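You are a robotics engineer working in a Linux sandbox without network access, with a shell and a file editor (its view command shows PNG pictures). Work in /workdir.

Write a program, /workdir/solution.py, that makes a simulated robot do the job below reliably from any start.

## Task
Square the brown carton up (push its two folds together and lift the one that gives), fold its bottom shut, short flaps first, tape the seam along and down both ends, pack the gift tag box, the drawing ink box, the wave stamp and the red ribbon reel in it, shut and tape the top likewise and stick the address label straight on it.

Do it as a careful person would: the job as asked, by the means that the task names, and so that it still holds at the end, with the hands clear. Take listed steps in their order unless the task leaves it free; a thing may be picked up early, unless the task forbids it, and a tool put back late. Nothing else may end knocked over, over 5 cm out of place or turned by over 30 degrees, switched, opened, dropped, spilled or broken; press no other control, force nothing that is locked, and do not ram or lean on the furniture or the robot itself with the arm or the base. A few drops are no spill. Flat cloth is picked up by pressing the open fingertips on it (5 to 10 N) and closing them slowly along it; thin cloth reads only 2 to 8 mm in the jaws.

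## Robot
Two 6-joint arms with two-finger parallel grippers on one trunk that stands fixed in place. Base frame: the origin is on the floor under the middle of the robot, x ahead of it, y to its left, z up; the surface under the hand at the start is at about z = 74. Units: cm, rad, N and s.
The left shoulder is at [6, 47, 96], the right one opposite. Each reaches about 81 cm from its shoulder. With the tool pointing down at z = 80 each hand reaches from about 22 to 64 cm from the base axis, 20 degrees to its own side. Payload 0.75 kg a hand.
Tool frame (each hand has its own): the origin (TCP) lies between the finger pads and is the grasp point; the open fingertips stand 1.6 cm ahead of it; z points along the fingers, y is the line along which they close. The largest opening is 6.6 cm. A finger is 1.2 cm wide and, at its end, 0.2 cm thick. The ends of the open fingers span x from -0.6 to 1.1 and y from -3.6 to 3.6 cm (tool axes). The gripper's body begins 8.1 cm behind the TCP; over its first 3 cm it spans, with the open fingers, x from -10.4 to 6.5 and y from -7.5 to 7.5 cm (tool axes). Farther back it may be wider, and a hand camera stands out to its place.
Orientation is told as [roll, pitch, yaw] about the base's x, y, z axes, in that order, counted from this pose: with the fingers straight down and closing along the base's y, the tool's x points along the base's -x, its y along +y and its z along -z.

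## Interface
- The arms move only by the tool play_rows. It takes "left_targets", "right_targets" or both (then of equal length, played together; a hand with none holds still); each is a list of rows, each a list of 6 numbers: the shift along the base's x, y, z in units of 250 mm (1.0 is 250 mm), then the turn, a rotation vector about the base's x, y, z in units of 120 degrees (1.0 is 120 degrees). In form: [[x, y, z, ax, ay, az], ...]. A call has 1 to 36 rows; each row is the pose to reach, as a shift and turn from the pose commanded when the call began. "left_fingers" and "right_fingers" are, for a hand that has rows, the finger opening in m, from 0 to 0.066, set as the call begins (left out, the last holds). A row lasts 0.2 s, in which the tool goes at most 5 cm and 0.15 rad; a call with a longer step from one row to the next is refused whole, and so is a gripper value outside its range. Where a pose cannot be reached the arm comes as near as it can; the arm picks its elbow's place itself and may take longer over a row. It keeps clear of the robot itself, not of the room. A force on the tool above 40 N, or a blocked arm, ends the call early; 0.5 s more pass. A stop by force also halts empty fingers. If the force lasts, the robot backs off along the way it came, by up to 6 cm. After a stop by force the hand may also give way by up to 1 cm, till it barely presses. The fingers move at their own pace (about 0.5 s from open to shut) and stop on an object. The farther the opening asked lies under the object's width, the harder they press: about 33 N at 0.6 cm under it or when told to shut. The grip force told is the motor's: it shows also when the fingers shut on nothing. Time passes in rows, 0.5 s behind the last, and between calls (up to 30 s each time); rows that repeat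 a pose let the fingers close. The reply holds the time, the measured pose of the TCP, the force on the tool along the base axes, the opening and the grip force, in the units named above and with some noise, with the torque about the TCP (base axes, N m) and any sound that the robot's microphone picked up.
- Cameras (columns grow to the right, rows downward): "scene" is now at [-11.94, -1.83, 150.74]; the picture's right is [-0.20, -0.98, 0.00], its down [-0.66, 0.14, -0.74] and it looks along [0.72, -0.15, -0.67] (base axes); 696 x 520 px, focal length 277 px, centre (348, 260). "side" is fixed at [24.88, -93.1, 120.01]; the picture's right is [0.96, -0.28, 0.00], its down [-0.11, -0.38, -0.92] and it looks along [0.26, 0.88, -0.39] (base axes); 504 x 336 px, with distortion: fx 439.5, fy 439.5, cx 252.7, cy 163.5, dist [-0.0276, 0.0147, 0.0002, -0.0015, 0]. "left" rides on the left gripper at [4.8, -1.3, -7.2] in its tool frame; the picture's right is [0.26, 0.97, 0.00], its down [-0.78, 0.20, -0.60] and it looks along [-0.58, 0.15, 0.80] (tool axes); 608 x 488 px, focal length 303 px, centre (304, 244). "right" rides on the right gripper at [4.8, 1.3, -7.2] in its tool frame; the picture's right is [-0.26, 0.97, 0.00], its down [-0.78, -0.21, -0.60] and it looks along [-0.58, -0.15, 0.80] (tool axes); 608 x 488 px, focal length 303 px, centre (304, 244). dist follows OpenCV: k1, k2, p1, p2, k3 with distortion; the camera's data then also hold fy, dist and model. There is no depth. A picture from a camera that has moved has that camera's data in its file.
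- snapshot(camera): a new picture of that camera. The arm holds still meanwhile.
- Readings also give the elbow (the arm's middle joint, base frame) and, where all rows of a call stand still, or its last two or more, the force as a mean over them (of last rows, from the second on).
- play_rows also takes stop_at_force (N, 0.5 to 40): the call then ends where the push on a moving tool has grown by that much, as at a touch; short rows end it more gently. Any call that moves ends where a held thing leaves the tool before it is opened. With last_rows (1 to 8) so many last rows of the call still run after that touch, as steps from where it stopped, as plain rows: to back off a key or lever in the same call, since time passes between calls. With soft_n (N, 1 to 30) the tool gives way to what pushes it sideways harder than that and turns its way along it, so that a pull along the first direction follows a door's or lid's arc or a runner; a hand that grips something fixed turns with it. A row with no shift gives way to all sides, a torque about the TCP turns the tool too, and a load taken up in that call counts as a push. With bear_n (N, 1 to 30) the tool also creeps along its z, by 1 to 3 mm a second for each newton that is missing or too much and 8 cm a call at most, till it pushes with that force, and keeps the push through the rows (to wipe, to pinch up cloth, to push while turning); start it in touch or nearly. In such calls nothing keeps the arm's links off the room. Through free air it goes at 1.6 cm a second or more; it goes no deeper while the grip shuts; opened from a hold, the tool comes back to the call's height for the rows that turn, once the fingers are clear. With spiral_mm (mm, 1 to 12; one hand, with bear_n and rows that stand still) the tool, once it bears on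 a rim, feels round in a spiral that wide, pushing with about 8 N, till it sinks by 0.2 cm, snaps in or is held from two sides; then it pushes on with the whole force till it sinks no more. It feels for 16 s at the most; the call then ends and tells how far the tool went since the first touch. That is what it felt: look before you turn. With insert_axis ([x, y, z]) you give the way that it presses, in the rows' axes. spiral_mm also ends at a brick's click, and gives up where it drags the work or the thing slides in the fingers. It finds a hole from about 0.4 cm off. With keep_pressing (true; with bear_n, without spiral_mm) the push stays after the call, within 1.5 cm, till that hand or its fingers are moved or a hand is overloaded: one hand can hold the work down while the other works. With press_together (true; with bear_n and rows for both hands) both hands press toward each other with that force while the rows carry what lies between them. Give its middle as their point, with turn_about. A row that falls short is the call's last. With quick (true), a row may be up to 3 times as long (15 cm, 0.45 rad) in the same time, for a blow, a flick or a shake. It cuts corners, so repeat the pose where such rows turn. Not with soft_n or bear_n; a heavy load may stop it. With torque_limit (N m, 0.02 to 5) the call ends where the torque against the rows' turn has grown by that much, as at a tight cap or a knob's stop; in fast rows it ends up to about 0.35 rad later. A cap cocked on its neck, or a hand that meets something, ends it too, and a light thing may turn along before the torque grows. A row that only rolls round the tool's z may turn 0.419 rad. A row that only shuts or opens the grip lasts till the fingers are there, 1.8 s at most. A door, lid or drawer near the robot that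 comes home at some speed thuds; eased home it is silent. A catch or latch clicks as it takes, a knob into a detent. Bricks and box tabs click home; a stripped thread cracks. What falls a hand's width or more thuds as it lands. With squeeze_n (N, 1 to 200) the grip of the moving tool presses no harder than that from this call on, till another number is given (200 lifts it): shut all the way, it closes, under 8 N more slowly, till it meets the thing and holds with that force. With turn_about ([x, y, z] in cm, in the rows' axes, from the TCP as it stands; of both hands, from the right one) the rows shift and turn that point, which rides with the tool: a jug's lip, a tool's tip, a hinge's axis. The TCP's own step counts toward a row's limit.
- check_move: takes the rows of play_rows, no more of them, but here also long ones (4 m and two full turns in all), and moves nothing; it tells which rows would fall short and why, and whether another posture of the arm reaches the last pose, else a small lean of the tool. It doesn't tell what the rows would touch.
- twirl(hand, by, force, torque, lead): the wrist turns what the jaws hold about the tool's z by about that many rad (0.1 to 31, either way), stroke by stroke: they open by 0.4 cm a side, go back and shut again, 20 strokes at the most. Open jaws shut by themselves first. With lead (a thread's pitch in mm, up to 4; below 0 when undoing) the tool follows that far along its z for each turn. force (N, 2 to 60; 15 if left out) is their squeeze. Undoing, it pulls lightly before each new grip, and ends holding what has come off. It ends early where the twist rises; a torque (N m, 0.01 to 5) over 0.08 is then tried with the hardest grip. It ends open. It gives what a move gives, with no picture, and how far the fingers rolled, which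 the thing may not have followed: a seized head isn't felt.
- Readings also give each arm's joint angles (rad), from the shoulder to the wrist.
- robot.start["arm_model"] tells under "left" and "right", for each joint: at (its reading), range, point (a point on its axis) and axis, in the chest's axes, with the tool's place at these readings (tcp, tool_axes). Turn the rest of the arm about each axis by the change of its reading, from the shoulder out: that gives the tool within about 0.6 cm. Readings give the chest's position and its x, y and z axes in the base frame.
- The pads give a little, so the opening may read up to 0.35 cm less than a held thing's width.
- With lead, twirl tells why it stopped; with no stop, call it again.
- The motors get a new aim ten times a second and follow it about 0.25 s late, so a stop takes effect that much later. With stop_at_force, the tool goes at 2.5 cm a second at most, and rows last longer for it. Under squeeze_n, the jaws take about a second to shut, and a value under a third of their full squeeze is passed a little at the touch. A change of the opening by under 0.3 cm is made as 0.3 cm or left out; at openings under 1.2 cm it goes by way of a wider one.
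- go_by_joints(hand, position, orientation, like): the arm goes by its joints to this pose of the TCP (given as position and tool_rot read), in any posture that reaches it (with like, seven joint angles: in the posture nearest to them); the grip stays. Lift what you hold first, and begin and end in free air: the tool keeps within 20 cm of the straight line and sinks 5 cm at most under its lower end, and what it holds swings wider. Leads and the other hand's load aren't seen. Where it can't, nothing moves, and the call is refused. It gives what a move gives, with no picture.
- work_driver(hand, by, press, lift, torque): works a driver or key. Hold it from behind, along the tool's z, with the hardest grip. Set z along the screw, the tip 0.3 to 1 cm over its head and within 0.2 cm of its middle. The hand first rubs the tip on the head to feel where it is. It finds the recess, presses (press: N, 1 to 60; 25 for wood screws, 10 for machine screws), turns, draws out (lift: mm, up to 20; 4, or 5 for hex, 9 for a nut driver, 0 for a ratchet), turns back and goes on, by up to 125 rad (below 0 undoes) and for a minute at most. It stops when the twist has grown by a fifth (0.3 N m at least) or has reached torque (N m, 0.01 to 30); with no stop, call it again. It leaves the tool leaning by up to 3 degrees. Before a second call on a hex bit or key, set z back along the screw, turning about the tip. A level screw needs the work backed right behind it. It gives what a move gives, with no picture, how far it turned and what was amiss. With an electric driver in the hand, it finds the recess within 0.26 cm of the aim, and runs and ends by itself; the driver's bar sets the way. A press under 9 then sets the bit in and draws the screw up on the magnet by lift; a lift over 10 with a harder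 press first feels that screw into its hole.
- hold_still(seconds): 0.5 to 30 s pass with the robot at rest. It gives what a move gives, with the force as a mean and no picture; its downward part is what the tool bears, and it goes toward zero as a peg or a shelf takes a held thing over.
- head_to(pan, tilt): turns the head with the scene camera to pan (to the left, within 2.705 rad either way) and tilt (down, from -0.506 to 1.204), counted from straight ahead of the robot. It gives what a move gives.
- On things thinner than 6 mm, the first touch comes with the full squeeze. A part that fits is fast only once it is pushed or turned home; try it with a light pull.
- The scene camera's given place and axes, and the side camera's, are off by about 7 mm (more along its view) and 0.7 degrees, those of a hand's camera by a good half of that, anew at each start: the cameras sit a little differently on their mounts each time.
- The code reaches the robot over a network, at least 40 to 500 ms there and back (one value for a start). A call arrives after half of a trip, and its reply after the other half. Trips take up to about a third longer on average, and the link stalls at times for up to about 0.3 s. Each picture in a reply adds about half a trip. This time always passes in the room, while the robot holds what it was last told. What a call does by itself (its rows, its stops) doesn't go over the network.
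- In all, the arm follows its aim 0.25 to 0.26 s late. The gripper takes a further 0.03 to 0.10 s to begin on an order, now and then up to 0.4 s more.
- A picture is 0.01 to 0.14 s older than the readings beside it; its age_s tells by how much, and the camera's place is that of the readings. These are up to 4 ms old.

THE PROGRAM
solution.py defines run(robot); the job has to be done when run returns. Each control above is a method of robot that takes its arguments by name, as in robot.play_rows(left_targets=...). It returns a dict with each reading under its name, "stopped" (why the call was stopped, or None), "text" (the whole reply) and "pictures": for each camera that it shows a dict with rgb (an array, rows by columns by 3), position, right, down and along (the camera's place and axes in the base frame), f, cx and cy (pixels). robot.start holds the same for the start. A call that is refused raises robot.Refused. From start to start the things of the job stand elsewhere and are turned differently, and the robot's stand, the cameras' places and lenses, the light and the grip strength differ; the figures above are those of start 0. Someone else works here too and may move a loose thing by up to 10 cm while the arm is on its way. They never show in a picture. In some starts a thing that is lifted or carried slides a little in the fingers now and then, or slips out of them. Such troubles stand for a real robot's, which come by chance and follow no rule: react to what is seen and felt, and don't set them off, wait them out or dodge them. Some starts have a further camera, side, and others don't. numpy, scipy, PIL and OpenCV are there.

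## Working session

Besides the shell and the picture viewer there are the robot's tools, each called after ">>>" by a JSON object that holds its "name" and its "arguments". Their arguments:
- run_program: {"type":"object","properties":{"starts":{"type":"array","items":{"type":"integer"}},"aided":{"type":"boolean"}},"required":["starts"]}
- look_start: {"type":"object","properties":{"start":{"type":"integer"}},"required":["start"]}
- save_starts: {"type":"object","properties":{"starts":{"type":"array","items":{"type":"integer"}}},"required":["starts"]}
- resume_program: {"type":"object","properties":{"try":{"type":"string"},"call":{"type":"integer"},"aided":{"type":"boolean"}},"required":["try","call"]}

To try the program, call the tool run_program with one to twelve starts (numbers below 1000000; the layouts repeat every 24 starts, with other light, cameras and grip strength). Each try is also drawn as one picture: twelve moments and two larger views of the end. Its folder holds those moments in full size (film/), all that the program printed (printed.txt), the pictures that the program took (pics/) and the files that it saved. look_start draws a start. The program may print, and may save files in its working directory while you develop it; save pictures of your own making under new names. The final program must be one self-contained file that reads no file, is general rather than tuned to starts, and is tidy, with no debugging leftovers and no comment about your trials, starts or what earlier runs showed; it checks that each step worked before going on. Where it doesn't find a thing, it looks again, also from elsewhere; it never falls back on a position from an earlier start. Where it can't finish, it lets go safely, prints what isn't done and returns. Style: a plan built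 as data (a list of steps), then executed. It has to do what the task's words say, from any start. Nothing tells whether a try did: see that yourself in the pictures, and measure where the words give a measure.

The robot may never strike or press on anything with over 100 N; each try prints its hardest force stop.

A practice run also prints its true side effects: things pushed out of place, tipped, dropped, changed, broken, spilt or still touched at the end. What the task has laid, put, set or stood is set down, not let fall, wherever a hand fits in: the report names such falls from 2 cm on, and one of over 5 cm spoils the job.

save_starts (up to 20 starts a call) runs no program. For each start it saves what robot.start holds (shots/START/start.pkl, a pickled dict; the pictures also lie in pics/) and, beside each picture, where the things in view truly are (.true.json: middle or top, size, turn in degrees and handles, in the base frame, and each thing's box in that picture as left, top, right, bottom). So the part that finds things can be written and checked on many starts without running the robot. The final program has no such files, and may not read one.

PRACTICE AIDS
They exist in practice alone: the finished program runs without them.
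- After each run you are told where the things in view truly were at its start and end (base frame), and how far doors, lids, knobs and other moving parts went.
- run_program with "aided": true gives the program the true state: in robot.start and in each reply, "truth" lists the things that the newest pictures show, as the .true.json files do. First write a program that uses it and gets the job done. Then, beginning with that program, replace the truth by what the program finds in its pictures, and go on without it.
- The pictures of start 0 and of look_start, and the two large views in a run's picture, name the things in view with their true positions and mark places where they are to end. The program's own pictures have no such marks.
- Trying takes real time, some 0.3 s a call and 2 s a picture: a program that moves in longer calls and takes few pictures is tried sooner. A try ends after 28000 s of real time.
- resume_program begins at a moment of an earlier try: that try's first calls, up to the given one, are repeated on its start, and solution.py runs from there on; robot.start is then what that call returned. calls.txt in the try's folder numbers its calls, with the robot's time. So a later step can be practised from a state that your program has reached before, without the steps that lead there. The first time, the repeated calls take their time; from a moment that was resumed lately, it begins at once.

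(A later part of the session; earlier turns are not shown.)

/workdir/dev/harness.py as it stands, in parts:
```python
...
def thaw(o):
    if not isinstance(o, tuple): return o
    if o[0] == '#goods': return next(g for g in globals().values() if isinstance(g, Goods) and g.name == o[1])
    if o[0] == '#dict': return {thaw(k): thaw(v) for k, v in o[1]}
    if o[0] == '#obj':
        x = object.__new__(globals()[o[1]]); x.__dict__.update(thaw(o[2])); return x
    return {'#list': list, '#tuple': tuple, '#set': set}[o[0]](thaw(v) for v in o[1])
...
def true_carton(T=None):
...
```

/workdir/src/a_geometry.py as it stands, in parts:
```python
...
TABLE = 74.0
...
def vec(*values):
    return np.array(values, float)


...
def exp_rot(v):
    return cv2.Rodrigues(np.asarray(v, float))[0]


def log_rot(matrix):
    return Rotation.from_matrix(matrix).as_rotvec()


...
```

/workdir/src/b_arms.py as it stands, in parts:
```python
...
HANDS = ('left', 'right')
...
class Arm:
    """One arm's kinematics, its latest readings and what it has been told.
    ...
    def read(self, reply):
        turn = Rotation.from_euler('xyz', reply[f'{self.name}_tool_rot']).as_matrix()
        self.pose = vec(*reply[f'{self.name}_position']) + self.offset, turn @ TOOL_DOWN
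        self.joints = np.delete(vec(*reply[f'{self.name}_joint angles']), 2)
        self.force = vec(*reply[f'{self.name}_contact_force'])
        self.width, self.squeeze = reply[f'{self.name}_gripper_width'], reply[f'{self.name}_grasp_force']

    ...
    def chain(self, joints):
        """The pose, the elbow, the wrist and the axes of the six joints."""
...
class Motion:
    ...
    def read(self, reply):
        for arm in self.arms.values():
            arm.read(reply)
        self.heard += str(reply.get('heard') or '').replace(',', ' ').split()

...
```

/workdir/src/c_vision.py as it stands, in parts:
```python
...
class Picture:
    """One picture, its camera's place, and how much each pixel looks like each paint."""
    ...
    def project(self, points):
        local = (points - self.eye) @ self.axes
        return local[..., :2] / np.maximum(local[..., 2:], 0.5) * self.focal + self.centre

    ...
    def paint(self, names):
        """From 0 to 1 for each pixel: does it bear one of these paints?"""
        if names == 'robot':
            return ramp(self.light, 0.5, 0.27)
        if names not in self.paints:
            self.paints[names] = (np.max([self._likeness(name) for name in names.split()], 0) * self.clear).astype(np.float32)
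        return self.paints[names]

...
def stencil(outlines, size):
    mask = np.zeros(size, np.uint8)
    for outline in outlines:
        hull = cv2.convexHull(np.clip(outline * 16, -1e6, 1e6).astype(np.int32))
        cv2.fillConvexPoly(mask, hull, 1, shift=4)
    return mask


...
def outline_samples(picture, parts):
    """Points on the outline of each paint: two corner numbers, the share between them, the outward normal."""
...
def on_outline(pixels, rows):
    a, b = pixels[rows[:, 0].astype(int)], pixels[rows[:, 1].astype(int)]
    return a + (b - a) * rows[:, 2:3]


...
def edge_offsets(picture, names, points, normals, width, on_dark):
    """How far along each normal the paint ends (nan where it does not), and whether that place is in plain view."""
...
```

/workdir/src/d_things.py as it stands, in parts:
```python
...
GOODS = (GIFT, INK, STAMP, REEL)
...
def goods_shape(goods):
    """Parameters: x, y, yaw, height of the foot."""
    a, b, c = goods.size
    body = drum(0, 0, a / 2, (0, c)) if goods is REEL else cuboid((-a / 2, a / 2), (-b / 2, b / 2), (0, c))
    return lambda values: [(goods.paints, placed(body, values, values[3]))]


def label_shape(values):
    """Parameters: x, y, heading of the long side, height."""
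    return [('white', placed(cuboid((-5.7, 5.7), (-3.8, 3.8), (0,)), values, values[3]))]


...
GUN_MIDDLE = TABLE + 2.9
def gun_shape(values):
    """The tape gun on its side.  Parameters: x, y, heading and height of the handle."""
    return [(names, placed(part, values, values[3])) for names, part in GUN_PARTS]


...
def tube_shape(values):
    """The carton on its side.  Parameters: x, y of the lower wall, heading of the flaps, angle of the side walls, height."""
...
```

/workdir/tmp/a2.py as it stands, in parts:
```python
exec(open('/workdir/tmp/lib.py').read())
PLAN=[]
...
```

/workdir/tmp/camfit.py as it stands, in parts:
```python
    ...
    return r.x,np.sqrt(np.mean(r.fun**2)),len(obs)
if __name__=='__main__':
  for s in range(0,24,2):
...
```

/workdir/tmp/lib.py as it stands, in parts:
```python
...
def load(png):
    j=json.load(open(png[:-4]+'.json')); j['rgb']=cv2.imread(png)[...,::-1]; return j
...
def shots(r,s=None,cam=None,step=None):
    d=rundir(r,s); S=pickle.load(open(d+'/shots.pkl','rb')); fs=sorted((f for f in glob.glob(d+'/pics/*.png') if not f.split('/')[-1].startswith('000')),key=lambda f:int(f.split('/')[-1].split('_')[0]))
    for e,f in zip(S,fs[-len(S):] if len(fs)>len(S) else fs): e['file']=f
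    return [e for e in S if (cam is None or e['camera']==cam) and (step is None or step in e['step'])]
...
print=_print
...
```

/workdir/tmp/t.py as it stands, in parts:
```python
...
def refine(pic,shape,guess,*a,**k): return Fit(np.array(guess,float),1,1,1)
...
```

>>> {"name": "run_program", "arguments": {"starts": [5,19,0,8,16,2], "aided": true}}

```text
start 5: the program ran to its end; ended at 70 s after 59 calls; force stops 0; side effects: none; picture: runs/081_start5/film.png
truly, at the start (base frame, cm): gift tag box middle [40.3, 1.5, 75.5], turned 177.0 degrees; brown carton inside top [48.5, -14.0, 81.3], turned -90.0 degrees; drawing ink box middle [41.3, 17.5, 76.7], turned 27.0 degrees; wave stamp middle [52.2, 1.8, 75.3], turned -128.0 degrees; red ribbon reel middle [53.4, 12.2, 75.2], turned 11.0 degrees; address label middle [65.5, 9.0, 81.5], turned -90.0 degrees; brown carton back bottom flap middle [44.4, -28.0, 75.1], turned to 0.0 degrees (shut 90.0, open 0.0); brown carton front bottom flap middle [44.4, -14.0, 74.2], turned to 0.0 degrees (shut 90.0, open 0.0); brown carton left bottom flap middle [44.8, -11.0, 74.8], turned to 0.0 degrees (shut 90.0, open 0.0); brown carton back wall middle [53.0, -28.0, 75.1], turned to 178.0 degrees (shut 90.0, open 0.0); brown carton left wall middle [53.0, -11.0, 74.8], turned to 2.0 degrees (shut 90.0, open 0.0); brown carton back top flap middle [61.6, -28.0, 75.1], turned to 0.0 degrees (shut 90.0, open 0.0); brown carton front top flap middle [61.6, -14.0, 74.2], turned to 0.0 degrees (shut 90.0, open 0.0); brown carton left top flap middle [61.2, -11.0, 74.8], turned to 0.0 degrees (shut 90.0, open 0.0); blue tape gun middle [56.4, -49.3, 76.9], turned 5.0 degrees
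truly, at the end (base frame, cm): brown carton middle [53.0, -14.0, 74.2], turned -90.0 degrees; gift tag box middle [40.3, 1.5, 75.5], turned 177.0 degrees; brown carton inside top [48.5, -14.0, 81.3], turned -90.0 degrees; drawing ink box middle [41.3, 17.5, 76.7], turned 27.0 degrees; wave stamp middle [52.2, 1.8, 75.3], turned -128.0 degrees; red ribbon reel middle [53.4, 12.2, 75.2], turned 11.0 degrees; address label middle [65.5, 9.0, 81.5], turned -90.0 degrees; blue tape gun middle [56.4, -49.3, 76.9], turned 5.0 degrees; brown carton right bottom flap middle [44.8, -31.0, 74.4], turned to -0.0 degrees (shut 90.0, open 0.0); brown carton back bottom flap middle [44.4, -28.0, 75.1], turned to 0.0 degrees (shut 90.0, open 0.0); brown carton right wall middle [53.0, -31.0, 74.4], turned to 2.0 degrees (shut 90.0, open 0.0); brown carton back wall middle [53.0, -28.0, 75.1], turned to 178.0 degrees (shut 90.0, open 0.0)
truly, parts that move: brown carton back bottom flap turns from 90 (shut) to 0 (open) degrees: 0 at the start, 0 to 0 on the way, 0 at the end; brown carton front bottom flap turns from 90 (shut) to 0 (open) degrees: 0 at the start, 0 to 0 on the way, 0 at the end; brown carton left bottom flap turns from 90 (shut) to 0 (open) degrees: 0 at the start, 0 to 0 on the way, 0 at the end; brown carton back wall turns from 90 (shut) to 0 (open) degrees: 178 at the start, 178 to 178 on the way, 178 at the end; brown carton left wall turns from 90 (shut) to 0 (open) degrees: 2 at the start, 2 to 2 on the way, 2 at the end; brown carton back top flap turns from 90 (shut) to 0 (open) degrees: 0 at the start, 0 to 0 on the way, 0 at the end; brown carton front top flap turns from 90 (shut) to 0 (open) degrees: 0 at the start, 0 to 0 on the way, 0 at the end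; brown carton left top flap turns from 90 (shut) to 0 (open) degrees: 0 at the start, 0 to 0 on the way, 0 at the end
All steps are done.
pictures 33 last step: collect 59

start 19: the program ran to its end; ended at 69 s after 59 calls; force stops 0; side effects: none; picture: runs/081_start19/film.png
truly, at the start (base frame, cm): brown carton middle [48.1, -10.2, 74.2], turned -90.0 degrees; gift tag box middle [40.4, 6.3, 75.5], turned -38.0 degrees; brown carton inside top [43.7, -10.2, 81.3], turned -90.0 degrees; drawing ink box middle [42.8, 21.5, 76.7], turned 21.0 degrees; wave stamp middle [56.0, 10.3, 75.3], turned 41.0 degrees; red ribbon reel middle [55.8, 19.6, 75.2], turned -54.0 degrees; address label middle [66.8, 16.0, 81.5], turned -77.0 degrees; brown carton left bottom flap middle [39.9, -7.2, 74.8], turned to 0.0 degrees (shut 90.0, open 0.0); brown carton front bottom flap middle [39.5, -10.2, 74.2], turned to 0.0 degrees (shut 90.0, open 0.0); brown carton back bottom flap middle [39.5, -24.2, 75.1], turned to 0.0 degrees (shut 90.0, open 0.0); brown carton left wall middle [48.1, -7.2, 74.8], turned to 2.0 degrees (shut 90.0, open 0.0); brown carton right bottom flap middle [39.9, -27.2, 74.4], turned to -0.0 degrees (shut 90.0, open 0.0); brown carton back wall middle [48.2, -24.2, 75.1], turned to 178.0 degrees (shut 90.0, open 0.0); brown carton right wall middle [48.2, -27.2, 74.4], turned to 2.0 degrees (shut 90.0, open 0.0); brown carton left top flap middle [56.3, -7.1, 74.8], turned to 0.0 degrees (shut 90.0, open 0.0); brown carton front top flap middle [56.7, -10.1, 74.2], turned to 0.0 degrees (shut 90.0, open 0.0)
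truly, at the end (base frame, cm): brown carton middle [48.1, -10.2, 74.2], turned -90.0 degrees; gift tag box middle [40.4, 6.3, 75.5], turned -38.0 degrees; brown carton inside top [43.7, -10.2, 81.3], turned -90.0 degrees; drawing ink box middle [42.8, 21.5, 76.7], turned 21.0 degrees; wave stamp middle [56.0, 10.3, 75.3], turned 41.0 degrees; red ribbon reel middle [55.8, 19.6, 75.2], turned -54.0 degrees; address label middle [66.8, 16.0, 81.5], turned -77.0 degrees; brown carton right bottom flap middle [39.9, -27.2, 74.4], turned to -0.0 degrees (shut 90.0, open 0.0); blue tape gun middle [58.9, -45.3, 76.9], turned 17.0 degrees; brown carton back bottom flap middle [39.5, -24.2, 75.1], turned to 0.0 degrees (shut 90.0, open 0.0); brown carton right wall middle [48.2, -27.2, 74.4], turned to 2.0 degrees (shut 90.0, open 0.0); brown carton back wall middle [48.2, -24.2, 75.1], turned to 178.0 degrees (shut 90.0, open 0.0); brown carton right top flap middle [56.4, -27.2, 74.4], turned to -0.0 degrees (shut 90.0, open 0.0)
truly, parts that move: brown carton left bottom flap turns from 90 (shut) to 0 (open) degrees: 0 at the start, 0 to 0 on the way, 0 at the end; brown carton front bottom flap turns from 90 (shut) to 0 (open) degrees: 0 at the start, 0 to 0 on the way, 0 at the end; brown carton back bottom flap turns from 90 (shut) to 0 (open) degrees: 0 at the start, 0 to 0 on the way, 0 at the end; brown carton left wall turns from 90 (shut) to 0 (open) degrees: 2 at the start, 2 to 2 on the way, 2 at the end; brown carton right bottom flap turns from 90 (shut) to 0 (open) degrees: -0 at the start, -0 to -0 on the way, -0 at the end; brown carton back wall turns from 90 (shut) to 0 (open) degrees: 178 at the start, 178 to 178 on the way, 178 at the end; brown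 carton right wall turns from 90 (shut) to 0 (open) degrees: 2 at the start, 2 to 2 on the way, 2 at the end; brown carton left top flap turns from 90 (shut) to 0 (open) degrees: 0 at the start, 0 to 0 on the way, 0 at the end
All steps are done.
pictures 33 last step: collect 59

start 0: the program ran to its end; ended at 89 s after 59 calls; force stops 0; side effects: none; picture: runs/081_start0/film.png
truly, at the start (base frame, cm): gift tag box middle [37.2, 4.9, 75.5], turned -83.0 degrees; brown carton inside top [41.5, -15.5, 81.3], turned -102.0 degrees; drawing ink box middle [35.5, 14.3, 76.7], turned -104.0 degrees; wave stamp middle [50.5, 0.3, 75.3], turned -180.0 degrees; red ribbon reel middle [46.3, 13.1, 75.2], turned 11.0 degrees; address label middle [63.5, 6.5, 81.5], turned -89.0 degrees; brown carton back bottom flap middle [34.5, -28.3, 75.1], turned to 0.0 degrees (shut 90.0, open 0.0); brown carton right bottom flap middle [34.3, -31.3, 74.4], turned to -0.0 degrees (shut 90.0, open 0.0); brown carton back wall middle [43.0, -30.1, 75.1], turned to 178.0 degrees (shut 90.0, open 0.0); brown carton front bottom flap middle [37.4, -14.6, 74.2], turned to 0.0 degrees (shut 90.0, open 0.0); brown carton left bottom flap middle [38.4, -11.8, 74.8], turned to 0.0 degrees (shut 90.0, open 0.0); brown carton right wall middle [42.3, -33.0, 74.4], turned to 2.0 degrees (shut 90.0, open 0.0); brown carton left wall middle [46.4, -13.4, 74.8], turned to 2.0 degrees (shut 90.0, open 0.0); brown carton back top flap middle [51.4, -31.8, 75.1], turned to 0.0 degrees (shut 90.0, open 0.0); brown carton right top flap middle [50.4, -34.7, 74.4], turned to -0.0 degrees (shut 90.0, open 0.0); brown carton front top flap middle [54.3, -18.2, 74.2],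 turned to 0.0 degrees (shut 90.0, open 0.0)
truly, at the end (base frame, cm): brown carton middle [45.8, -16.4, 74.2], turned -102.0 degrees; gift tag box middle [37.2, 4.9, 75.5], turned -83.0 degrees; brown carton inside top [41.5, -15.5, 81.3], turned -102.0 degrees; drawing ink box middle [35.5, 14.3, 76.7], turned -104.0 degrees; wave stamp middle [50.5, 0.3, 75.3], turned -180.0 degrees; red ribbon reel middle [46.3, 13.1, 75.2], turned 11.0 degrees; address label middle [63.5, 6.5, 81.5], turned -89.0 degrees; brown carton right bottom flap middle [34.3, -31.3, 74.4], turned to -0.0 degrees (shut 90.0, open 0.0); brown carton right wall middle [42.3, -33.0, 74.4], turned to 2.0 degrees (shut 90.0, open 0.0); blue tape gun middle [56.1, -51.3, 76.9], turned -2.0 degrees; brown carton back bottom flap middle [34.5, -28.3, 75.1], turned to 0.0 degrees (shut 90.0, open 0.0); brown carton back wall middle [43.0, -30.1, 75.1], turned to 178.0 degrees (shut 90.0, open 0.0); brown carton right top flap middle [50.4, -34.7, 74.4], turned to -0.0 degrees (shut 90.0, open 0.0); brown carton back top flap middle [51.4, -31.8, 75.1], turned to 0.0 degrees (shut 90.0, open 0.0)
truly, parts that move: brown carton back bottom flap turns from 90 (shut) to 0 (open) degrees: 0 at the start, 0 to 0 on the way, 0 at the end; brown carton right bottom flap turns from 90 (shut) to 0 (open) degrees: -0 at the start, -0 to -0 on the way, -0 at the end; brown carton back wall turns from 90 (shut) to 0 (open) degrees: 178 at the start, 178 to 178 on the way, 178 at the end; brown carton front bottom flap turns from 90 (shut) to 0 (open) degrees: 0 at the start, 0 to 0 on the way, 0 at the end; brown carton left bottom flap turns from 90 (shut) to 0 (open) degrees: 0 at the start, 0 to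 0 on the way, 0 at the end; brown carton right wall turns from 90 (shut) to 0 (open) degrees: 2 at the start, 2 to 2 on the way, 2 at the end; brown carton left wall turns from 90 (shut) to 0 (open) degrees: 2 at the start, 2 to 2 on the way, 2 at the end; brown carton back top flap turns from 90 (shut) to 0 (open) degrees: 0 at the start, 0 to 0 on the way, 0 at the end
All steps are done.
pictures 33 last step: collect 59

start 8: the program ran to its end; ended at 73 s after 59 calls; force stops 0; side effects: none; picture: runs/081_start8/film.png
truly, at the start (base frame, cm): brown carton middle [44.3, -17.6, 74.2], turned -93.0 degrees; gift tag box middle [36.8, 7.1, 75.5], turned -90.0 degrees; brown carton inside top [39.9, -17.3, 81.3], turned -93.0 degrees; drawing ink box middle [41.1, 17.4, 76.7], turned -172.0 degrees; wave stamp middle [48.8, -1.2, 75.3], turned 28.0 degrees; red ribbon reel middle [50.9, 6.7, 75.2], turned -94.0 degrees; address label middle [60.3, 13.6, 81.5], turned -90.0 degrees; brown carton left bottom flap middle [36.3, -14.1, 74.8], turned to 0.0 degrees (shut 90.0, open 0.0); brown carton front bottom flap middle [35.7, -17.1, 74.2], turned to 0.0 degrees (shut 90.0, open 0.0); brown carton left wall middle [44.5, -14.6, 74.8], turned to 2.0 degrees (shut 90.0, open 0.0); brown carton back bottom flap middle [35.0, -31.1, 75.1], turned to 0.0 degrees (shut 90.0, open 0.0); brown carton back wall middle [43.6, -31.6, 75.1], turned to 178.0 degrees (shut 90.0, open 0.0); brown carton right bottom flap middle [35.2, -34.1, 74.4], turned to -0.0 degrees (shut 90.0, open 0.0); brown carton left top flap middle [52.7, -15.0, 74.8], turned to 0.0 degrees (shut 90.0, open 0.0); brown carton right wall middle [43.4, -34.6,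 74.4], turned to 2.0 degrees (shut 90.0, open 0.0); brown carton front top flap middle [52.9, -18.0, 74.2], turned to 0.0 degrees (shut 90.0, open 0.0)
truly, at the end (base frame, cm): brown carton middle [44.3, -17.6, 74.2], turned -93.0 degrees; gift tag box middle [36.8, 7.1, 75.5], turned -90.0 degrees; brown carton inside top [39.9, -17.3, 81.3], turned -93.0 degrees; drawing ink box middle [41.1, 17.4, 76.7], turned -172.0 degrees; wave stamp middle [48.8, -1.2, 75.3], turned 28.0 degrees; red ribbon reel middle [50.9, 6.7, 75.2], turned -94.0 degrees; address label middle [60.3, 13.6, 81.5], turned -90.0 degrees; blue tape gun middle [51.3, -52.1, 76.9], turned -7.0 degrees; brown carton right bottom flap middle [35.2, -34.1, 74.4], turned to -0.0 degrees (shut 90.0, open 0.0); brown carton right wall middle [43.4, -34.6, 74.4], turned to 2.0 degrees (shut 90.0, open 0.0); brown carton back bottom flap middle [35.0, -31.1, 75.1], turned to 0.0 degrees (shut 90.0, open 0.0); brown carton back wall middle [43.6, -31.6, 75.1], turned to 178.0 degrees (shut 90.0, open 0.0); brown carton right top flap middle [51.6, -35.0, 74.4], turned to -0.0 degrees (shut 90.0, open 0.0); brown carton back top flap middle [52.2, -32.0, 75.1], turned to 0.0 degrees (shut 90.0, open 0.0); label feeder middle [62.9, 13.6, 77.7], turned -90.0 degrees
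truly, parts that move: brown carton left bottom flap turns from 90 (shut) to 0 (open) degrees: 0 at the start, 0 to 0 on the way, 0 at the end; brown carton front bottom flap turns from 90 (shut) to 0 (open) degrees: 0 at the start, 0 to 0 on the way, 0 at the end; brown carton left wall turns from 90 (shut) to 0 (open) degrees: 2 at the start, 2 to 2 on the way, 2 at the end; brown carton back bottom flap turns from 90 (shut) to 0 (open) degrees: 0 at the start, 0 to 0 on the way, 0 at the end; brown carton back wall turns from 90 (shut) to 0 (open) degrees: 178 at the start, 178 to 178 on the way, 178 at the end; brown carton right bottom flap turns from 90 (shut) to 0 (open) degrees: -0 at the start, -0 to -0 on the way, -0 at the end; brown carton left top flap turns from 90 (shut) to 0 (open) degrees: 0 at the start, 0 to 0 on the way, 0 at the end; brown carton right wall turns from 90 (shut) to 0 (open) degrees: 2 at the start, 2 to 2 on the way, 2 at the end
All steps are done.
pictures 33 last step: collect 59

start 16: the program ran to its end; ended at 72 s after 59 calls; force stops 0; side effects: none; picture: runs/081_start16/film.png
truly, at the start (base frame, cm): brown carton middle [44.0, -8.9, 74.2], turned -96.0 degrees; gift tag box middle [31.6, 12.9, 75.5], turned 161.0 degrees; brown carton inside top [39.6, -8.4, 81.3], turned -96.0 degrees; drawing ink box middle [32.4, 22.5, 76.7], turned 101.0 degrees; wave stamp middle [42.7, 10.4, 75.3], turned 177.0 degrees; red ribbon reel middle [43.6, 17.3, 75.2], turned -77.0 degrees; address label middle [53.5, 11.9, 81.5], turned -104.0 degrees; brown carton left bottom flap middle [36.1, -5.0, 74.8], turned to 0.0 degrees (shut 90.0, open 0.0); brown carton front bottom flap middle [35.4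, -7.9, 74.2], turned to 0.0 degrees (shut 90.0, open 0.0); brown carton back bottom flap middle [33.9, -21.8, 75.1], turned to 0.0 degrees (shut 90.0, open 0.0); brown carton left wall middle [44.3, -5.9, 74.8], turned to 2.0 degrees (shut 90.0, open 0.0); brown carton back wall middle [42.5, -22.8, 75.1], turned to 178.0 degrees (shut 90.0, open 0.0); brown carton left top flap middle [52.5, -6.8, 74.8], turned to 0.0 degrees (shut 90.0, open 0.0); brown carton front top flap middle [52.6, -9.8, 74.2], turned to 0.0 degrees (shut 90.0, open 0.0); brown carton back top flap middle [51.1, -23.7, 75.1], turned to 0.0 degrees (shut 90.0, open 0.0); label feeder middle [56.1, 11.3, 77.7], turned -104.0 degrees
truly, at the end (base frame, cm): brown carton middle [44.0, -8.9, 74.2], turned -96.0 degrees; gift tag box middle [31.6, 12.9, 75.5], turned 161.0 degrees; brown carton inside top [39.6, -8.4, 81.3], turned -96.0 degrees; drawing ink box middle [32.4, 22.5, 76.7], turned 101.0 degrees; wave stamp middle [42.7, 10.4, 75.3], turned 177.0 degrees; red ribbon reel middle [43.6, 17.3, 75.2], turned -77.0 degrees; address label middle [53.5, 11.9, 81.5], turned -104.0 degrees; blue tape gun middle [50.6, -45.8, 76.9], turned 20.0 degrees; label feeder middle [56.1, 11.3, 77.7], turned -104.0 degrees; brown carton right wall middle [42.2, -25.8, 74.4], turned to 2.0 degrees (shut 90.0, open 0.0); brown carton back bottom flap middle [33.9, -21.8, 75.1], turned to 0.0 degrees (shut 90.0, open 0.0); brown carton back wall middle [42.5, -22.8, 75.1], turned to 178.0 degrees (shut 90.0, open 0.0); brown carton right top flap middle [50.4, -26.7, 74.4], turned to -0.0 degrees (shut 90.0, open 0.0); brown carton back top flap middle [51.1, -23.7, 75.1], turned to 0.0 degrees (shut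 90.0, open 0.0); brown carton left bottom flap middle [36.1, -5.0, 74.8], turned to 0.0 degrees (shut 90.0, open 0.0)
truly, parts that move: brown carton left bottom flap turns from 90 (shut) to 0 (open) degrees: 0 at the start, 0 to 0 on the way, 0 at the end; brown carton front bottom flap turns from 90 (shut) to 0 (open) degrees: 0 at the start, 0 to 0 on the way, 0 at the end; brown carton back bottom flap turns from 90 (shut) to 0 (open) degrees: 0 at the start, 0 to 0 on the way, 0 at the end; brown carton left wall turns from 90 (shut) to 0 (open) degrees: 2 at the start, 2 to 2 on the way, 2 at the end; brown carton back wall turns from 90 (shut) to 0 (open) degrees: 178 at the start, 178 to 178 on the way, 178 at the end; brown carton left top flap turns from 90 (shut) to 0 (open) degrees: 0 at the start, 0 to 0 on the way, 0 at the end; brown carton front top flap turns from 90 (shut) to 0 (open) degrees: 0 at the start, 0 to 0 on the way, 0 at the end; brown carton back top flap turns from 90 (shut) to 0 (open) degrees: 0 at the start, 0 to 0 on the way, 0 at the end
All steps are done.
pictures 33 last step: collect 59

start 2: the program ran to its end; ended at 69 s after 59 calls; force stops 0; side effects: none; picture: runs/081_start2/film.png
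truly, at the start (base frame, cm): brown carton middle [42.1, -20.0, 74.2], turned -64.0 degrees; gift tag box middle [40.9, -1.5, 75.5], turned 42.0 degrees; brown carton inside top [38.1, -22.0, 81.3], turned -64.0 degrees; drawing ink box middle [36.1, 8.6, 76.7], turned -2.0 degrees; wave stamp middle [63.5, -19.9, 75.3], turned -174.0 degrees; red ribbon reel middle [47.4, 8.0, 75.2], turned -93.0 degrees; address label middle [58.8, 2.6, 81.5], turned -83.0 degrees; brown carton left bottom flap middle [33.4, -20.9, 74.8], turned to 0.0 degrees (shut 90.0, open 0.0); brown carton front bottom flap middle [34.3, -23.8, 74.2], turned to 0.0 degrees (shut 90.0, open 0.0); brown carton left wall middle [40.8, -17.3, 74.8], turned to 2.0 degrees (shut 90.0, open 0.0); brown carton back bottom flap middle [40.5, -36.4, 75.1], turned to 0.0 degrees (shut 90.0, open 0.0); brown carton back wall middle [48.3, -32.6, 75.1], turned to 178.0 degrees (shut 90.0, open 0.0); brown carton right bottom flap middle [42.2, -38.9, 74.4], turned to -0.0 degrees (shut 90.0, open 0.0); brown carton left top flap middle [48.2, -13.7, 74.8], turned to 0.0 degrees (shut 90.0, open 0.0); brown carton front top flap middle [49.9, -16.2, 74.2], turned to 0.0 degrees (shut 90.0, open 0.0); brown carton back top flap middle [56.0, -28.8, 75.1], turned to 0.0 degrees (shut 90.0, open 0.0)
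truly, at the end (base frame, cm): brown carton middle [42.1, -20.0, 74.2], turned -64.0 degrees; gift tag box middle [40.9, -1.5, 75.5], turned 42.0 degrees; brown carton inside top [38.1, -22.0, 81.3], turned -64.0 degrees; drawing ink box middle [36.1, 8.6, 76.7], turned -2.0 degrees; wave stamp middle [63.5, -19.9, 75.3], turned -174.0 degrees; red ribbon reel middle [47.4, 8.0, 75.2], turned -93.0 degrees; address label middle [58.8, 2.6, 81.5], turned -83.0 degrees; blue tape gun middle [48.3, -50.9, 76.9], turned 5.0 degrees; brown carton right bottom flap middle [42.2, -38.9, 74.4], turned to -0.0 degrees (shut 90.0, open 0.0); brown carton back bottom flap middle [40.5, -36.4, 75.1], turned to 0.0 degrees (shut 90.0, open 0.0); brown carton back wall middle [48.3, -32.6, 75.1], turned to 178.0 degrees (shut 90.0, open 0.0); brown carton front bottom flap middle [34.3, -23.8, 74.2], turned to 0.0 degrees (shut 90.0, open 0.0); brown carton left bottom flap middle [33.4, -20.9, 74.8], turned to 0.0 degrees (shut 90.0, open 0.0); brown carton back top flap middle [56.0, -28.8, 75.1], turned to 0.0 degrees (shut 90.0, open 0.0)
truly, parts that move: brown carton left bottom flap turns from 90 (shut) to 0 (open) degrees: 0 at the start, 0 to 0 on the way, 0 at the end; brown carton front bottom flap turns from 90 (shut) to 0 (open) degrees: 0 at the start, 0 to 0 on the way, 0 at the end; brown carton left wall turns from 90 (shut) to 0 (open) degrees: 2 at the start, 2 to 2 on the way, 2 at the end; brown carton back bottom flap turns from 90 (shut) to 0 (open) degrees: 0 at the start, 0 to 0 on the way, 0 at the end; brown carton back wall turns from 90 (shut) to 0 (open) degrees: 178 at the start, 178 to 178 on the way, 178 at the end; brown carton right bottom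 flap turns from 90 (shut) to 0 (open) degrees: -0 at the start, -0 to -0 on the way, -0 at the end; brown carton left top flap turns from 90 (shut) to 0 (open) degrees: 0 at the start, 0 to 0 on the way, 0 at the end; brown carton front top flap turns from 90 (shut) to 0 (open) degrees: 0 at the start, 0 to 0 on the way, 0 at the end
All steps are done.
pictures 33 last step: collect 59
```

```bash
cd /workdir; cat > tmp/cal1.py <<'E'
exec(open('/workdir/tmp/lib.py').read())
import copy
def log(*a): pass
def world(s):
    T={}
    for e in shots(81,s): T.update(e['truth'])
    c,K,_,_=true_carton(T); tube=vec(*(c+K[:,1]*0)[:2],0,2,TABLE)
    t=T['brown carton']; tube=vec(*t['centre'][:2],t['yaw']+90,2,TABLE)
    parts=tube_shape(tube)
    for g in GOODS: parts+=goods_shape(g)(vec(*T[g.name]['centre'][:2],T[g.name]['yaw'],TABLE))
    t=T['address label']; parts+=label_shape(vec(*t['centre'][:2],t['yaw']+90,81.5))
    t=T['blue tape gun']; parts+=gun_shape(vec(*t['handles'][0][:2],t['yaw'],GUN_MIDDLE))
    return parts
def camfit(raw,parts,table,eye0=None,axes0=None,big=True):
    pic=Picture(raw,table)
    if eye0 is not None: pic.eye,pic.axes=eye0,axes0
    eye,ax=pic.eye.copy(),pic.axes.copy()
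    parts=[(n,p) for n,p in parts if ((p-eye)@ax[:,2]).min()>4]
    if not parts: return None
    def shape(v):  # camera moved by v[:3], turned by v[3:] (deg)
        R=exp_rot(np.radians(v[3:])); return [(n,(p-eye-v[:3])@R+eye) for n,p in parts]
    g=np.zeros(6)
    if big:
        best=-1e9
        for roll in (-6,-3,0,3,6):
          g0=np.r_[0,0,0,ax[:,2]*roll]; sh=shape(g0); sc=0; M=56
          for n in {n for n,_ in sh}:
            st=stencil([pic.project(p) for m,p in sh if m==n],pic.clear.shape).astype(np.float32)
            if st.sum()<30: continue
            im=np.pad((pic.paint(n)-0.5*pic.clear).astype(np.float32),M)
            sc=sc+cv2.matchTemplate(im[::2,::2].copy(),st[::2,::2].copy(),cv2.TM_CCORR)/st.sum()**.5
          if np.isscalar(sc): return None
          r,c=np.unravel_index(sc.argmax(),sc.shape)
          if sc.max()>best:
            best=sc.max(); d=(vec(c,r)*2-M)/pic.focal; g=g0+np.r_[0,0,0,np.degrees(-d[0]*ax[:,1]+d[1]*ax[:,0])]
        g=refine(pic,shape,g,(2,2,2,4,4,4),slack=2).values
    f=refine(pic,shape,g,(2,2,2,4,4,4),slack=1); f=refine(pic,shape,f.values,(2,2,2,4,4,4),slack=.6)
    # information
    sh=shape(f.values); J=[]
    P=lambda v: pic.project(np.vstack([p for _,p in shape(v)]))
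    p0=P(f.values); dP=[P(f.values+1e-3*o) for o in np.eye(6)]
    for n,rows in outline_samples(pic,sh).items():
        if not len(rows): continue
        off,_=edge_offsets(pic,n,on_outline(p0,rows),rows[:,3:],3,False); rows=rows[abs(off)<1.5]
        J.append(np.column_stack([((on_outline(d,rows)-on_outline(p0,rows))*rows[:,3:5]).sum(1)*1e3 for d in dP]))
    J=np.vstack(J)
    return dict(eye=eye+f.values[:3],axes=exp_rot(np.radians(f.values[3:]))@ax,edges=f.edges,fill=f.fill,n=len(J),info=J.T@J/40,table=pic.table)
if __name__=='__main__':
  out={}
  for s in map(int,sys.argv[1:]):
    parts=world(s); tab={}; L=[]
    for e in shots(81,s):
        raw=dict(e['raw'],rgb=cv2.imread(e['file'])[...,::-1]); cam=e['camera']
        if cam=='scene' and 'scene' in tab: continue
        r=camfit(raw,parts,tab.get(cam))
        if r is None: continue
        tab.setdefault(cam,r['table'])
        J=thaw(e['job']); p0=Picture(raw)
        r.update(cam=cam,t=e['t'],eye0=p0.eye,axes0=p0.axes)
        if cam!='scene': a=J['arms'][cam]; r.update(q=a.joints,pose=a.pose,lag=a.lag)
        L.append(r)
    pickle.dump(L,open(f'/workdir/tmp/cal_{s}.pkl','wb'))
E
(python3 tmp/cal1.py 5 19 0 & python3 tmp/cal1.py 8 16 2; wait); python3 - <<'E'
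exec(open('/workdir/tmp/lib.py').read())
np.set_printoptions(precision=1)
for s in (19,):
    for r in sorted(pickle.load(open(f'/workdir/tmp/cal_{s}.pkl','rb')),key=lambda r:r['cam']):
        sd=np.sqrt(np.diag(np.linalg.inv(r['info']+1e-3*np.eye(6))))
        print(s,r['cam'][0],r['eye']-r['eye0'],np.degrees(log_rot(r['axes']@r['axes0'].T)),round(r['edges'],2),round(r['fill'],2),r['n'],round(sd[:3].max(),1),r.get('q'))
E
```

```text
19 l [-0.4 -1.2  0.5] [-1.  -1.6  0.4] 0.85 0.86 196 0.7 [ 0.7 -0.3  2.  -0.1  1.2  0.2]
19 l [-0.6 -0.6  0.4] [-0.7 -1.4  2.3] 0.78 0.97 66 1.7 [ 0.8  0.6  1.5  1.   0.4 -1.3]
19 l [-0.2 -0.8  0.3] [-2.  -0.8  0.3] 0.83 0.9 191 0.3 [ 0.8  0.4  1.5 -0.   1.   0.2]
19 l [1.1 0.3 0.9] [-0.9  0.5  1.5] 0.61 0.96 103 0.7 [0.8 0.7 1.3 0.8 0.7 0.4]
19 l [ 0.1  1.3 -0.2] [-0.4  0.1  1.1] 0.67 0.85 126 2.3 [ 0.7  0.7  1.5  1.8  0.8 -2.2]
19 l [-0.3  0.3  0.3] [-0.7  2.7 -0.1] 0.81 0.86 108 1.1 [ 1.   0.5  1.8 -1.6  0.9 -2.5]
19 l [-0.2 -0.5  0.4] [-2.1 -0.5 -0.3] 0.91 0.94 143 0.5 [ 0.9  0.2  1.8 -0.3  0.9  0.9]
19 l [-1.5 -0.8  1.5] [-1.1 -0.9  0.6] 0.85 0.93 91 2.4 [ 1.   0.7  1.2 -0.   0.5  0. ]
19 l [-0.4 -0.6  0.1] [-2.3 -0.9  0.1] 0.74 0.9 275 0.2 [ 0.9  0.4  1.4  0.   1.3 -0.2]
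19 l [-0.1 -0.4  0.2] [-1.9 -1.6  0.4] 0.76 0.98 47 1.4 [ 0.7  0.5  1.4  0.2  0.6 -0.4]
19 l [-0.5 -0.7  0.5] [-1.9  0.2 -0.4] 0.75 0.92 183 0.3 [ 1.2  0.5  1.5 -0.5  0.9  1.1]
19 r [ 1.5 -0.6  1. ] [ 8.9  1.7 -3.7] 0.78 0.92 81 2.1 [-0.2 -0.4  2.1  0.1  1.2 -0.2]
19 r [-0.6  0.2  0.5] [ 6.2  1.1 -8.6] 0.59 0.91 163 1.0 [ 0.2  0.2  2.2  1.3  0.8 -2.1]
19 r [ 0.4 -0.4  0.8] [ 5.5  5.2 -6.6] 0.79 0.95 136 0.3 [ 0.7  0.1  1.9 -0.1  0.9  0.3]
19 r [ 1.4 -1.1  0.9] [ 6.2  2.3 -5.5] 0.68 0.93 79 1.8 [0.1 0.4 1.8 0.8 1.3 2.6]
19 r [-0.9  1.1  1.1] [-7.2 -0.4 -7.9] 0.0 0.0 6 18.3 [-0.   0.5  2.   1.4  1.4 -2.5]
19 r [-2.9 -2.4  0.7] [ 5.9  1.2 -6.5] 0.32 0.85 59 0.9 [ 0.2 -0.1  2.3  0.3  0.3  2.7]
19 r [ 0.1 -0.1 -0.3] [ 5.5  3.  -6.1] 0.73 0.96 65 1.6 [ 0.6  0.3  1.8  0.   0.5 -0. ]
19 r [-0.1  0.1 -0. ] [ 7.1  1.4 -6.3] 0.76 0.91 163 0.4 [ 0.1 -0.2  2.3  0.2  0.9 -0.8]
19 r [ 0.7 -0.6  0.8] [ 5.8  4.5 -5.8] 0.78 0.92 105 0.9 [ 0.6  0.3  1.9  0.9  0.4 -1.2]
19 r [-0.5  0.1  0.1] [ 5.   4.  -5.9] 0.82 0.94 192 0.4 [ 0.6  0.2  1.8 -0.1  1.3 -0.4]
19 r [ 0.7 -1.   0.1] [ 4.1  4.9 -7.2] 0.67 0.96 41 2.7 [ 0.9  0.1  2.  -0.5  1.   1.6]
19 s [-0.2  0.1  0.6] [ 0.5 -0.3  0.1] 0.92 0.87 546 1.9 None
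```

```bash
cd /workdir; cat > tmp/cal2.py <<'E'
exec(open('/workdir/tmp/lib.py').read())
np.set_printoptions(precision=1)
def fitarm(s,h,flex=False,show=False):
    L=[r for r in pickle.load(open(f'/workdir/tmp/cal_{s}.pkl','rb')) if r['cam']==h and r['edges']>.55 and r['n']>40]
    arm=Arm(h)
    def pred(r,x):
        p0,R0=arm.chain(r['q'])[0]; q=r['q']+np.radians(x[:6])
        if flex:
            (tcp,axes),elbow,wrist,pins=arm.chain(r['q'])
            lev=np.cross(pins,tcp-np.array([arm.shoulder,arm.shoulder,elbow,wrist,wrist,wrist]))[:,2]
            q=q-np.radians(np.r_[0,x[12:16],0])*lev/30+np.radians(x[16])*r['lag']
        p,R=arm.chain(q)[0]
        c=(r['eye0']-p0)@R0; A=R0.T@r['axes0']
        return p+R@(c+x[6:9]),R@exp_rot(np.radians(x[9:12]))@A
    def one(r,x):
        e,A=pred(r,x); d=np.r_[r['eye']-e,np.degrees(log_rot(r['axes']@A.T))]
        C=np.linalg.inv(r['info']+1e-3*np.eye(6))+np.diag([.1,.1,.1,.2,.2,.2])**2
        return np.linalg.cholesky(np.linalg.inv(C)).T@d
    pr=np.r_[[5]*6,[.3]*3,[.3]*3,[1.5]*4,.5][:17 if flex else 12]
    f=least_squares(lambda x:np.concatenate([one(r,x) for r in L]+[x/pr]),np.zeros(len(pr)),loss='soft_l1',f_scale=1.5)
    x=f.x; sd=np.sqrt(np.diag(np.linalg.inv(f.jac.T@f.jac)))
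    print(s,h[0],len(L),'dq',x[:6],'sd',sd[:6],'mount',x[6:12],x[12:],'rms',round(float(np.sqrt(np.mean(f.fun[:-len(pr)]**2))),2))
    if show:
      for r in L:
        p0,R0=arm.chain(r['q'])[0]; p,R=arm.chain(r['q']+np.radians(x[:6]))[0]
        print('    ',one(r,x),'tcp',p-p0,np.degrees(log_rot(R@R0.T)))
    return x
if __name__=='__main__':
  for s in (5,19,0,8,16,2):
    for h in HANDS: fitarm(s,h)
  for s in (5,19,0,8,16,2):
    for h in HANDS: fitarm(s,h,True)
  fitarm(19,'right',show=True)
E
python3 tmp/cal2.py
```

```text
5 l 11 dq [ 0.7  0.6 -0.4 -2.5  0.2 -1.1] sd [0.1 0.2 0.3 0.1 0.1 0.3] mount [-0.2 -0.1  0.3 -0.1 -0.3  0. ] [] rms 0.41
5 r 9 dq [ 2.2  0.7 -1.1 -7.   2.4  0.3] sd [0.1 0.3 0.3 0.1 0.2 0.3] mount [ 0.1  0.1 -0.   0.   0.  -0. ] [] rms 0.8
19 l 11 dq [ 0.1 -0.6  0.9  0.9 -2.1  0. ] sd [0.1 0.3 0.3 0.1 0.2 0.3] mount [-0.3 -0.3 -0.3 -0.  -0.5  0. ] [] rms 0.61
19 r 9 dq [-2.4 -0.4  0.1  6.9  1.1  1.2] sd [0.2 0.4 0.4 0.1 0.3 0.4] mount [-0.1 -0.2 -0.  -0.3  0.1  0. ] [] rms 0.84
0 l 10 dq [-0.5  0.3 -0.4  0.4  1.2  1.9] sd [0.1 0.3 0.4 0.2 0.2 0.4] mount [-0.4  0.3  0.3  0.1 -0.2 -0. ] [] rms 0.55
0 r 9 dq [-0.7 -0.1  0.1  1.3  0.5 -1.1] sd [0.1 0.4 0.4 0.2 0.3 0.4] mount [-0.   0.4 -0.2  0.   0.  -0. ] [] rms 0.98
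8 l 10 dq [ 0.5  0.8 -1.1 -1.9  1.3 -0.3] sd [0.1 0.3 0.3 0.1 0.2 0.4] mount [-0.6 -0.1  0.8 -0.2 -0.1  0. ] [] rms 0.48
8 r 11 dq [-0.3 -0.5  0.7  0.9 -0.8  2.8] sd [0.1 0.4 0.4 0.1 0.2 0.4] mount [-0.5 -0.   0.  -0.  -0.3  0. ] [] rms 0.85
16 l 10 dq [-0.8 -0.7  0.5  2.7  0.3 -1.2] sd [0.1 0.3 0.3 0.1 0.2 0.4] mount [ 0.1  0.4 -0.4 -0.  -0.5 -0. ] [] rms 0.66
16 r 7 dq [-1.3  0.3 -0.7  2.1  2.9 -3.7] sd [0.2 0.5 0.4 0.2 0.4 0.4] mount [ 0.4  0.1 -0.4 -0.3 -0.3 -0. ] [] rms 0.96
2 l 10 dq [-0.1  0.3 -0.7  0.5  0.7  3.5] sd [0.1 0.3 0.3 0.2 0.2 0.4] mount [-0.3  0.1 -0.   0.1 -0.1 -0. ] [] rms 0.48
2 r 9 dq [ 0.2 -0.2 -0.  -0.2  0.4  1.5] sd [0.1 0.3 0.3 0.1 0.2 0.4] mount [-0.3  0.1 -0.1 -0.4  0.1 -0. ] [] rms 0.87
5 l 11 dq [ 0.7  0.5 -0.5 -2.5  0.2 -1.2] sd [0.1 0.6 0.7 0.1 0.2 0.3] mount [-0.2 -0.1  0.3 -0.2 -0.3  0. ] [ 0.1  0.1 -0.2 -0.3  0. ] rms 0.4
5 r 9 dq [ 2.2  0.1 -1.  -7.1  2.2  0.3] sd [0.1 0.8 0.6 0.2 0.2 0.4] mount [ 0.   0.   0.  -0.   0.1 -0. ] [ 0.3  0.2 -0.6 -0.2  0. ] rms 0.77
19 l 11 dq [ 0.1 -0.5  0.7  0.9 -1.9 -0. ] sd [0.1 0.7 0.8 0.2 0.2 0.3] mount [-0.3 -0.3 -0.3 -0.1 -0.5  0. ] [ 0.   0.1  0.8 -0.3  0. ] rms 0.57
19 r 9 dq [-2.5  0.7 -0.4  6.9  1.3  1.1] sd [0.2 0.8 0.7 0.2 0.3 0.4] mount [-0.  -0.2 -0.1 -0.3 -0.   0. ] [-0.5  0.2  0.2 -0.6  0.1] rms 0.73
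0 l 10 dq [-0.5  0.3 -0.4  0.4  1.2  1.9] sd [0.1 0.8 0.8 0.2 0.2 0.4] mount [-0.4  0.3  0.3  0.1 -0.2 -0. ] [-0.   0.  -0.2 -0.4 -0. ] rms 0.54
0 r 9 dq [-0.8  0.4 -0.4  1.5  0.7 -1.3] sd [0.2 0.9 0.8 0.2 0.3 0.4] mount [-0.1  0.4 -0.3  0.   0.1 -0. ] [-0.2  0.4 -0.4 -1.   0.1] rms 0.91
8 l 10 dq [ 0.5  1.6 -1.4 -2.   1.3 -0.3] sd [0.1 0.8 0.8 0.2 0.2 0.4] mount [-0.5 -0.1  0.6 -0.1 -0.1  0. ] [-0.3  0.1 -0.6 -0.3 -0. ] rms 0.47
8 r 11 dq [-0.3  0.8  0.2  0.9 -0.8  2.7] sd [0.1 0.9 0.7 0.2 0.3 0.4] mount [-0.5 -0.  -0.2 -0.1 -0.3  0. ] [-0.6  0.2 -0.2 -0.7  0.1] rms 0.76
16 l 10 dq [-0.8 -0.8  0.2  2.7  0.3 -1.2] sd [0.1 0.8 0.8 0.2 0.2 0.4] mount [ 0.   0.5 -0.3 -0.  -0.4 -0. ] [-0.   0.3  0.3  0.1  0. ] rms 0.66
16 r 7 dq [-1.5 -0.6 -1.6  2.1  3.2 -3.8] sd [0.2 1.  0.8 0.2 0.4 0.4] mount [ 0.4  0.1 -0.2 -0.3 -0.2 -0. ] [ 0.4  0.8  0.3  0.4 -0. ] rms 0.88
2 l 10 dq [-0.1  0.9 -0.9  0.5  0.8  3.5] sd [0.1 0.7 0.8 0.2 0.2 0.4] mount [-0.3  0.1 -0.1  0.1 -0.2 -0. ] [-0.2 -0.   0.   0.2  0. ] rms 0.45
2 r 9 dq [ 0.1  0.2 -0.6 -0.1  0.4  1.4] sd [0.1 0.8 0.7 0.2 0.3 0.4] mount [-0.3  0.1 -0.1 -0.4  0.2 -0. ] [-0.3  0.5  0.1 -0.1  0.1] rms 0.81
19 r 9 dq [-2.4 -0.4  0.1  6.9  1.1  1.2] sd [0.2 0.4 0.4 0.1 0.3 0.4] mount [-0.1 -0.2 -0.  -0.3  0.1  0. ] [] rms 0.84
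     [-0.5 -0.4  0.4  0.8  1.1  0.4] tcp [-0.1  1.1  0.3] [ 7.2 -0.8 -4.2]
     [-2.6  0.7 -2.   2.2  0.2 -1.4] tcp [ 1.7 -0.8  1.6] [ 5.7  1.6 -7.5]
     [ 0.9 -0.5  1.   2.   1.1  0.5] tcp [-0.5 -0.   0.2] [ 4.6  4.3 -6.8]
     [ 0.5  0.2 -0.4  1.2  0.   0.6] tcp [1.1 0.1 1.8] [ 6.   1.9 -6.2]
     [ 0.1 -0.2 -0.3 -0.4 -0.8  0.3] tcp [ 0.2 -0.8  0.2] [ 5.1  4.3 -6.7]
     [-0.1 -0.9 -0.9  0.8 -0.1  0.2] tcp [-0.   0.6  0.5] [ 6.5  1.2 -6.5]
     [ 0.3  0.4  1.   0.1 -0.2  0.1] tcp [ 1.1 -0.9  0.9] [ 5.5  4.4 -6.2]
     [-0.1  0.7  0.2 -0.1 -0.4  0.9] tcp [-0.8  0.5  0.2] [ 4.7  4.1 -6.2]
     [ 0.1 -0.1 -1.1  0.5  0.2  0.1] tcp [-0.8 -0.8 -0.5] [ 3.4  4.6 -7.5]
```

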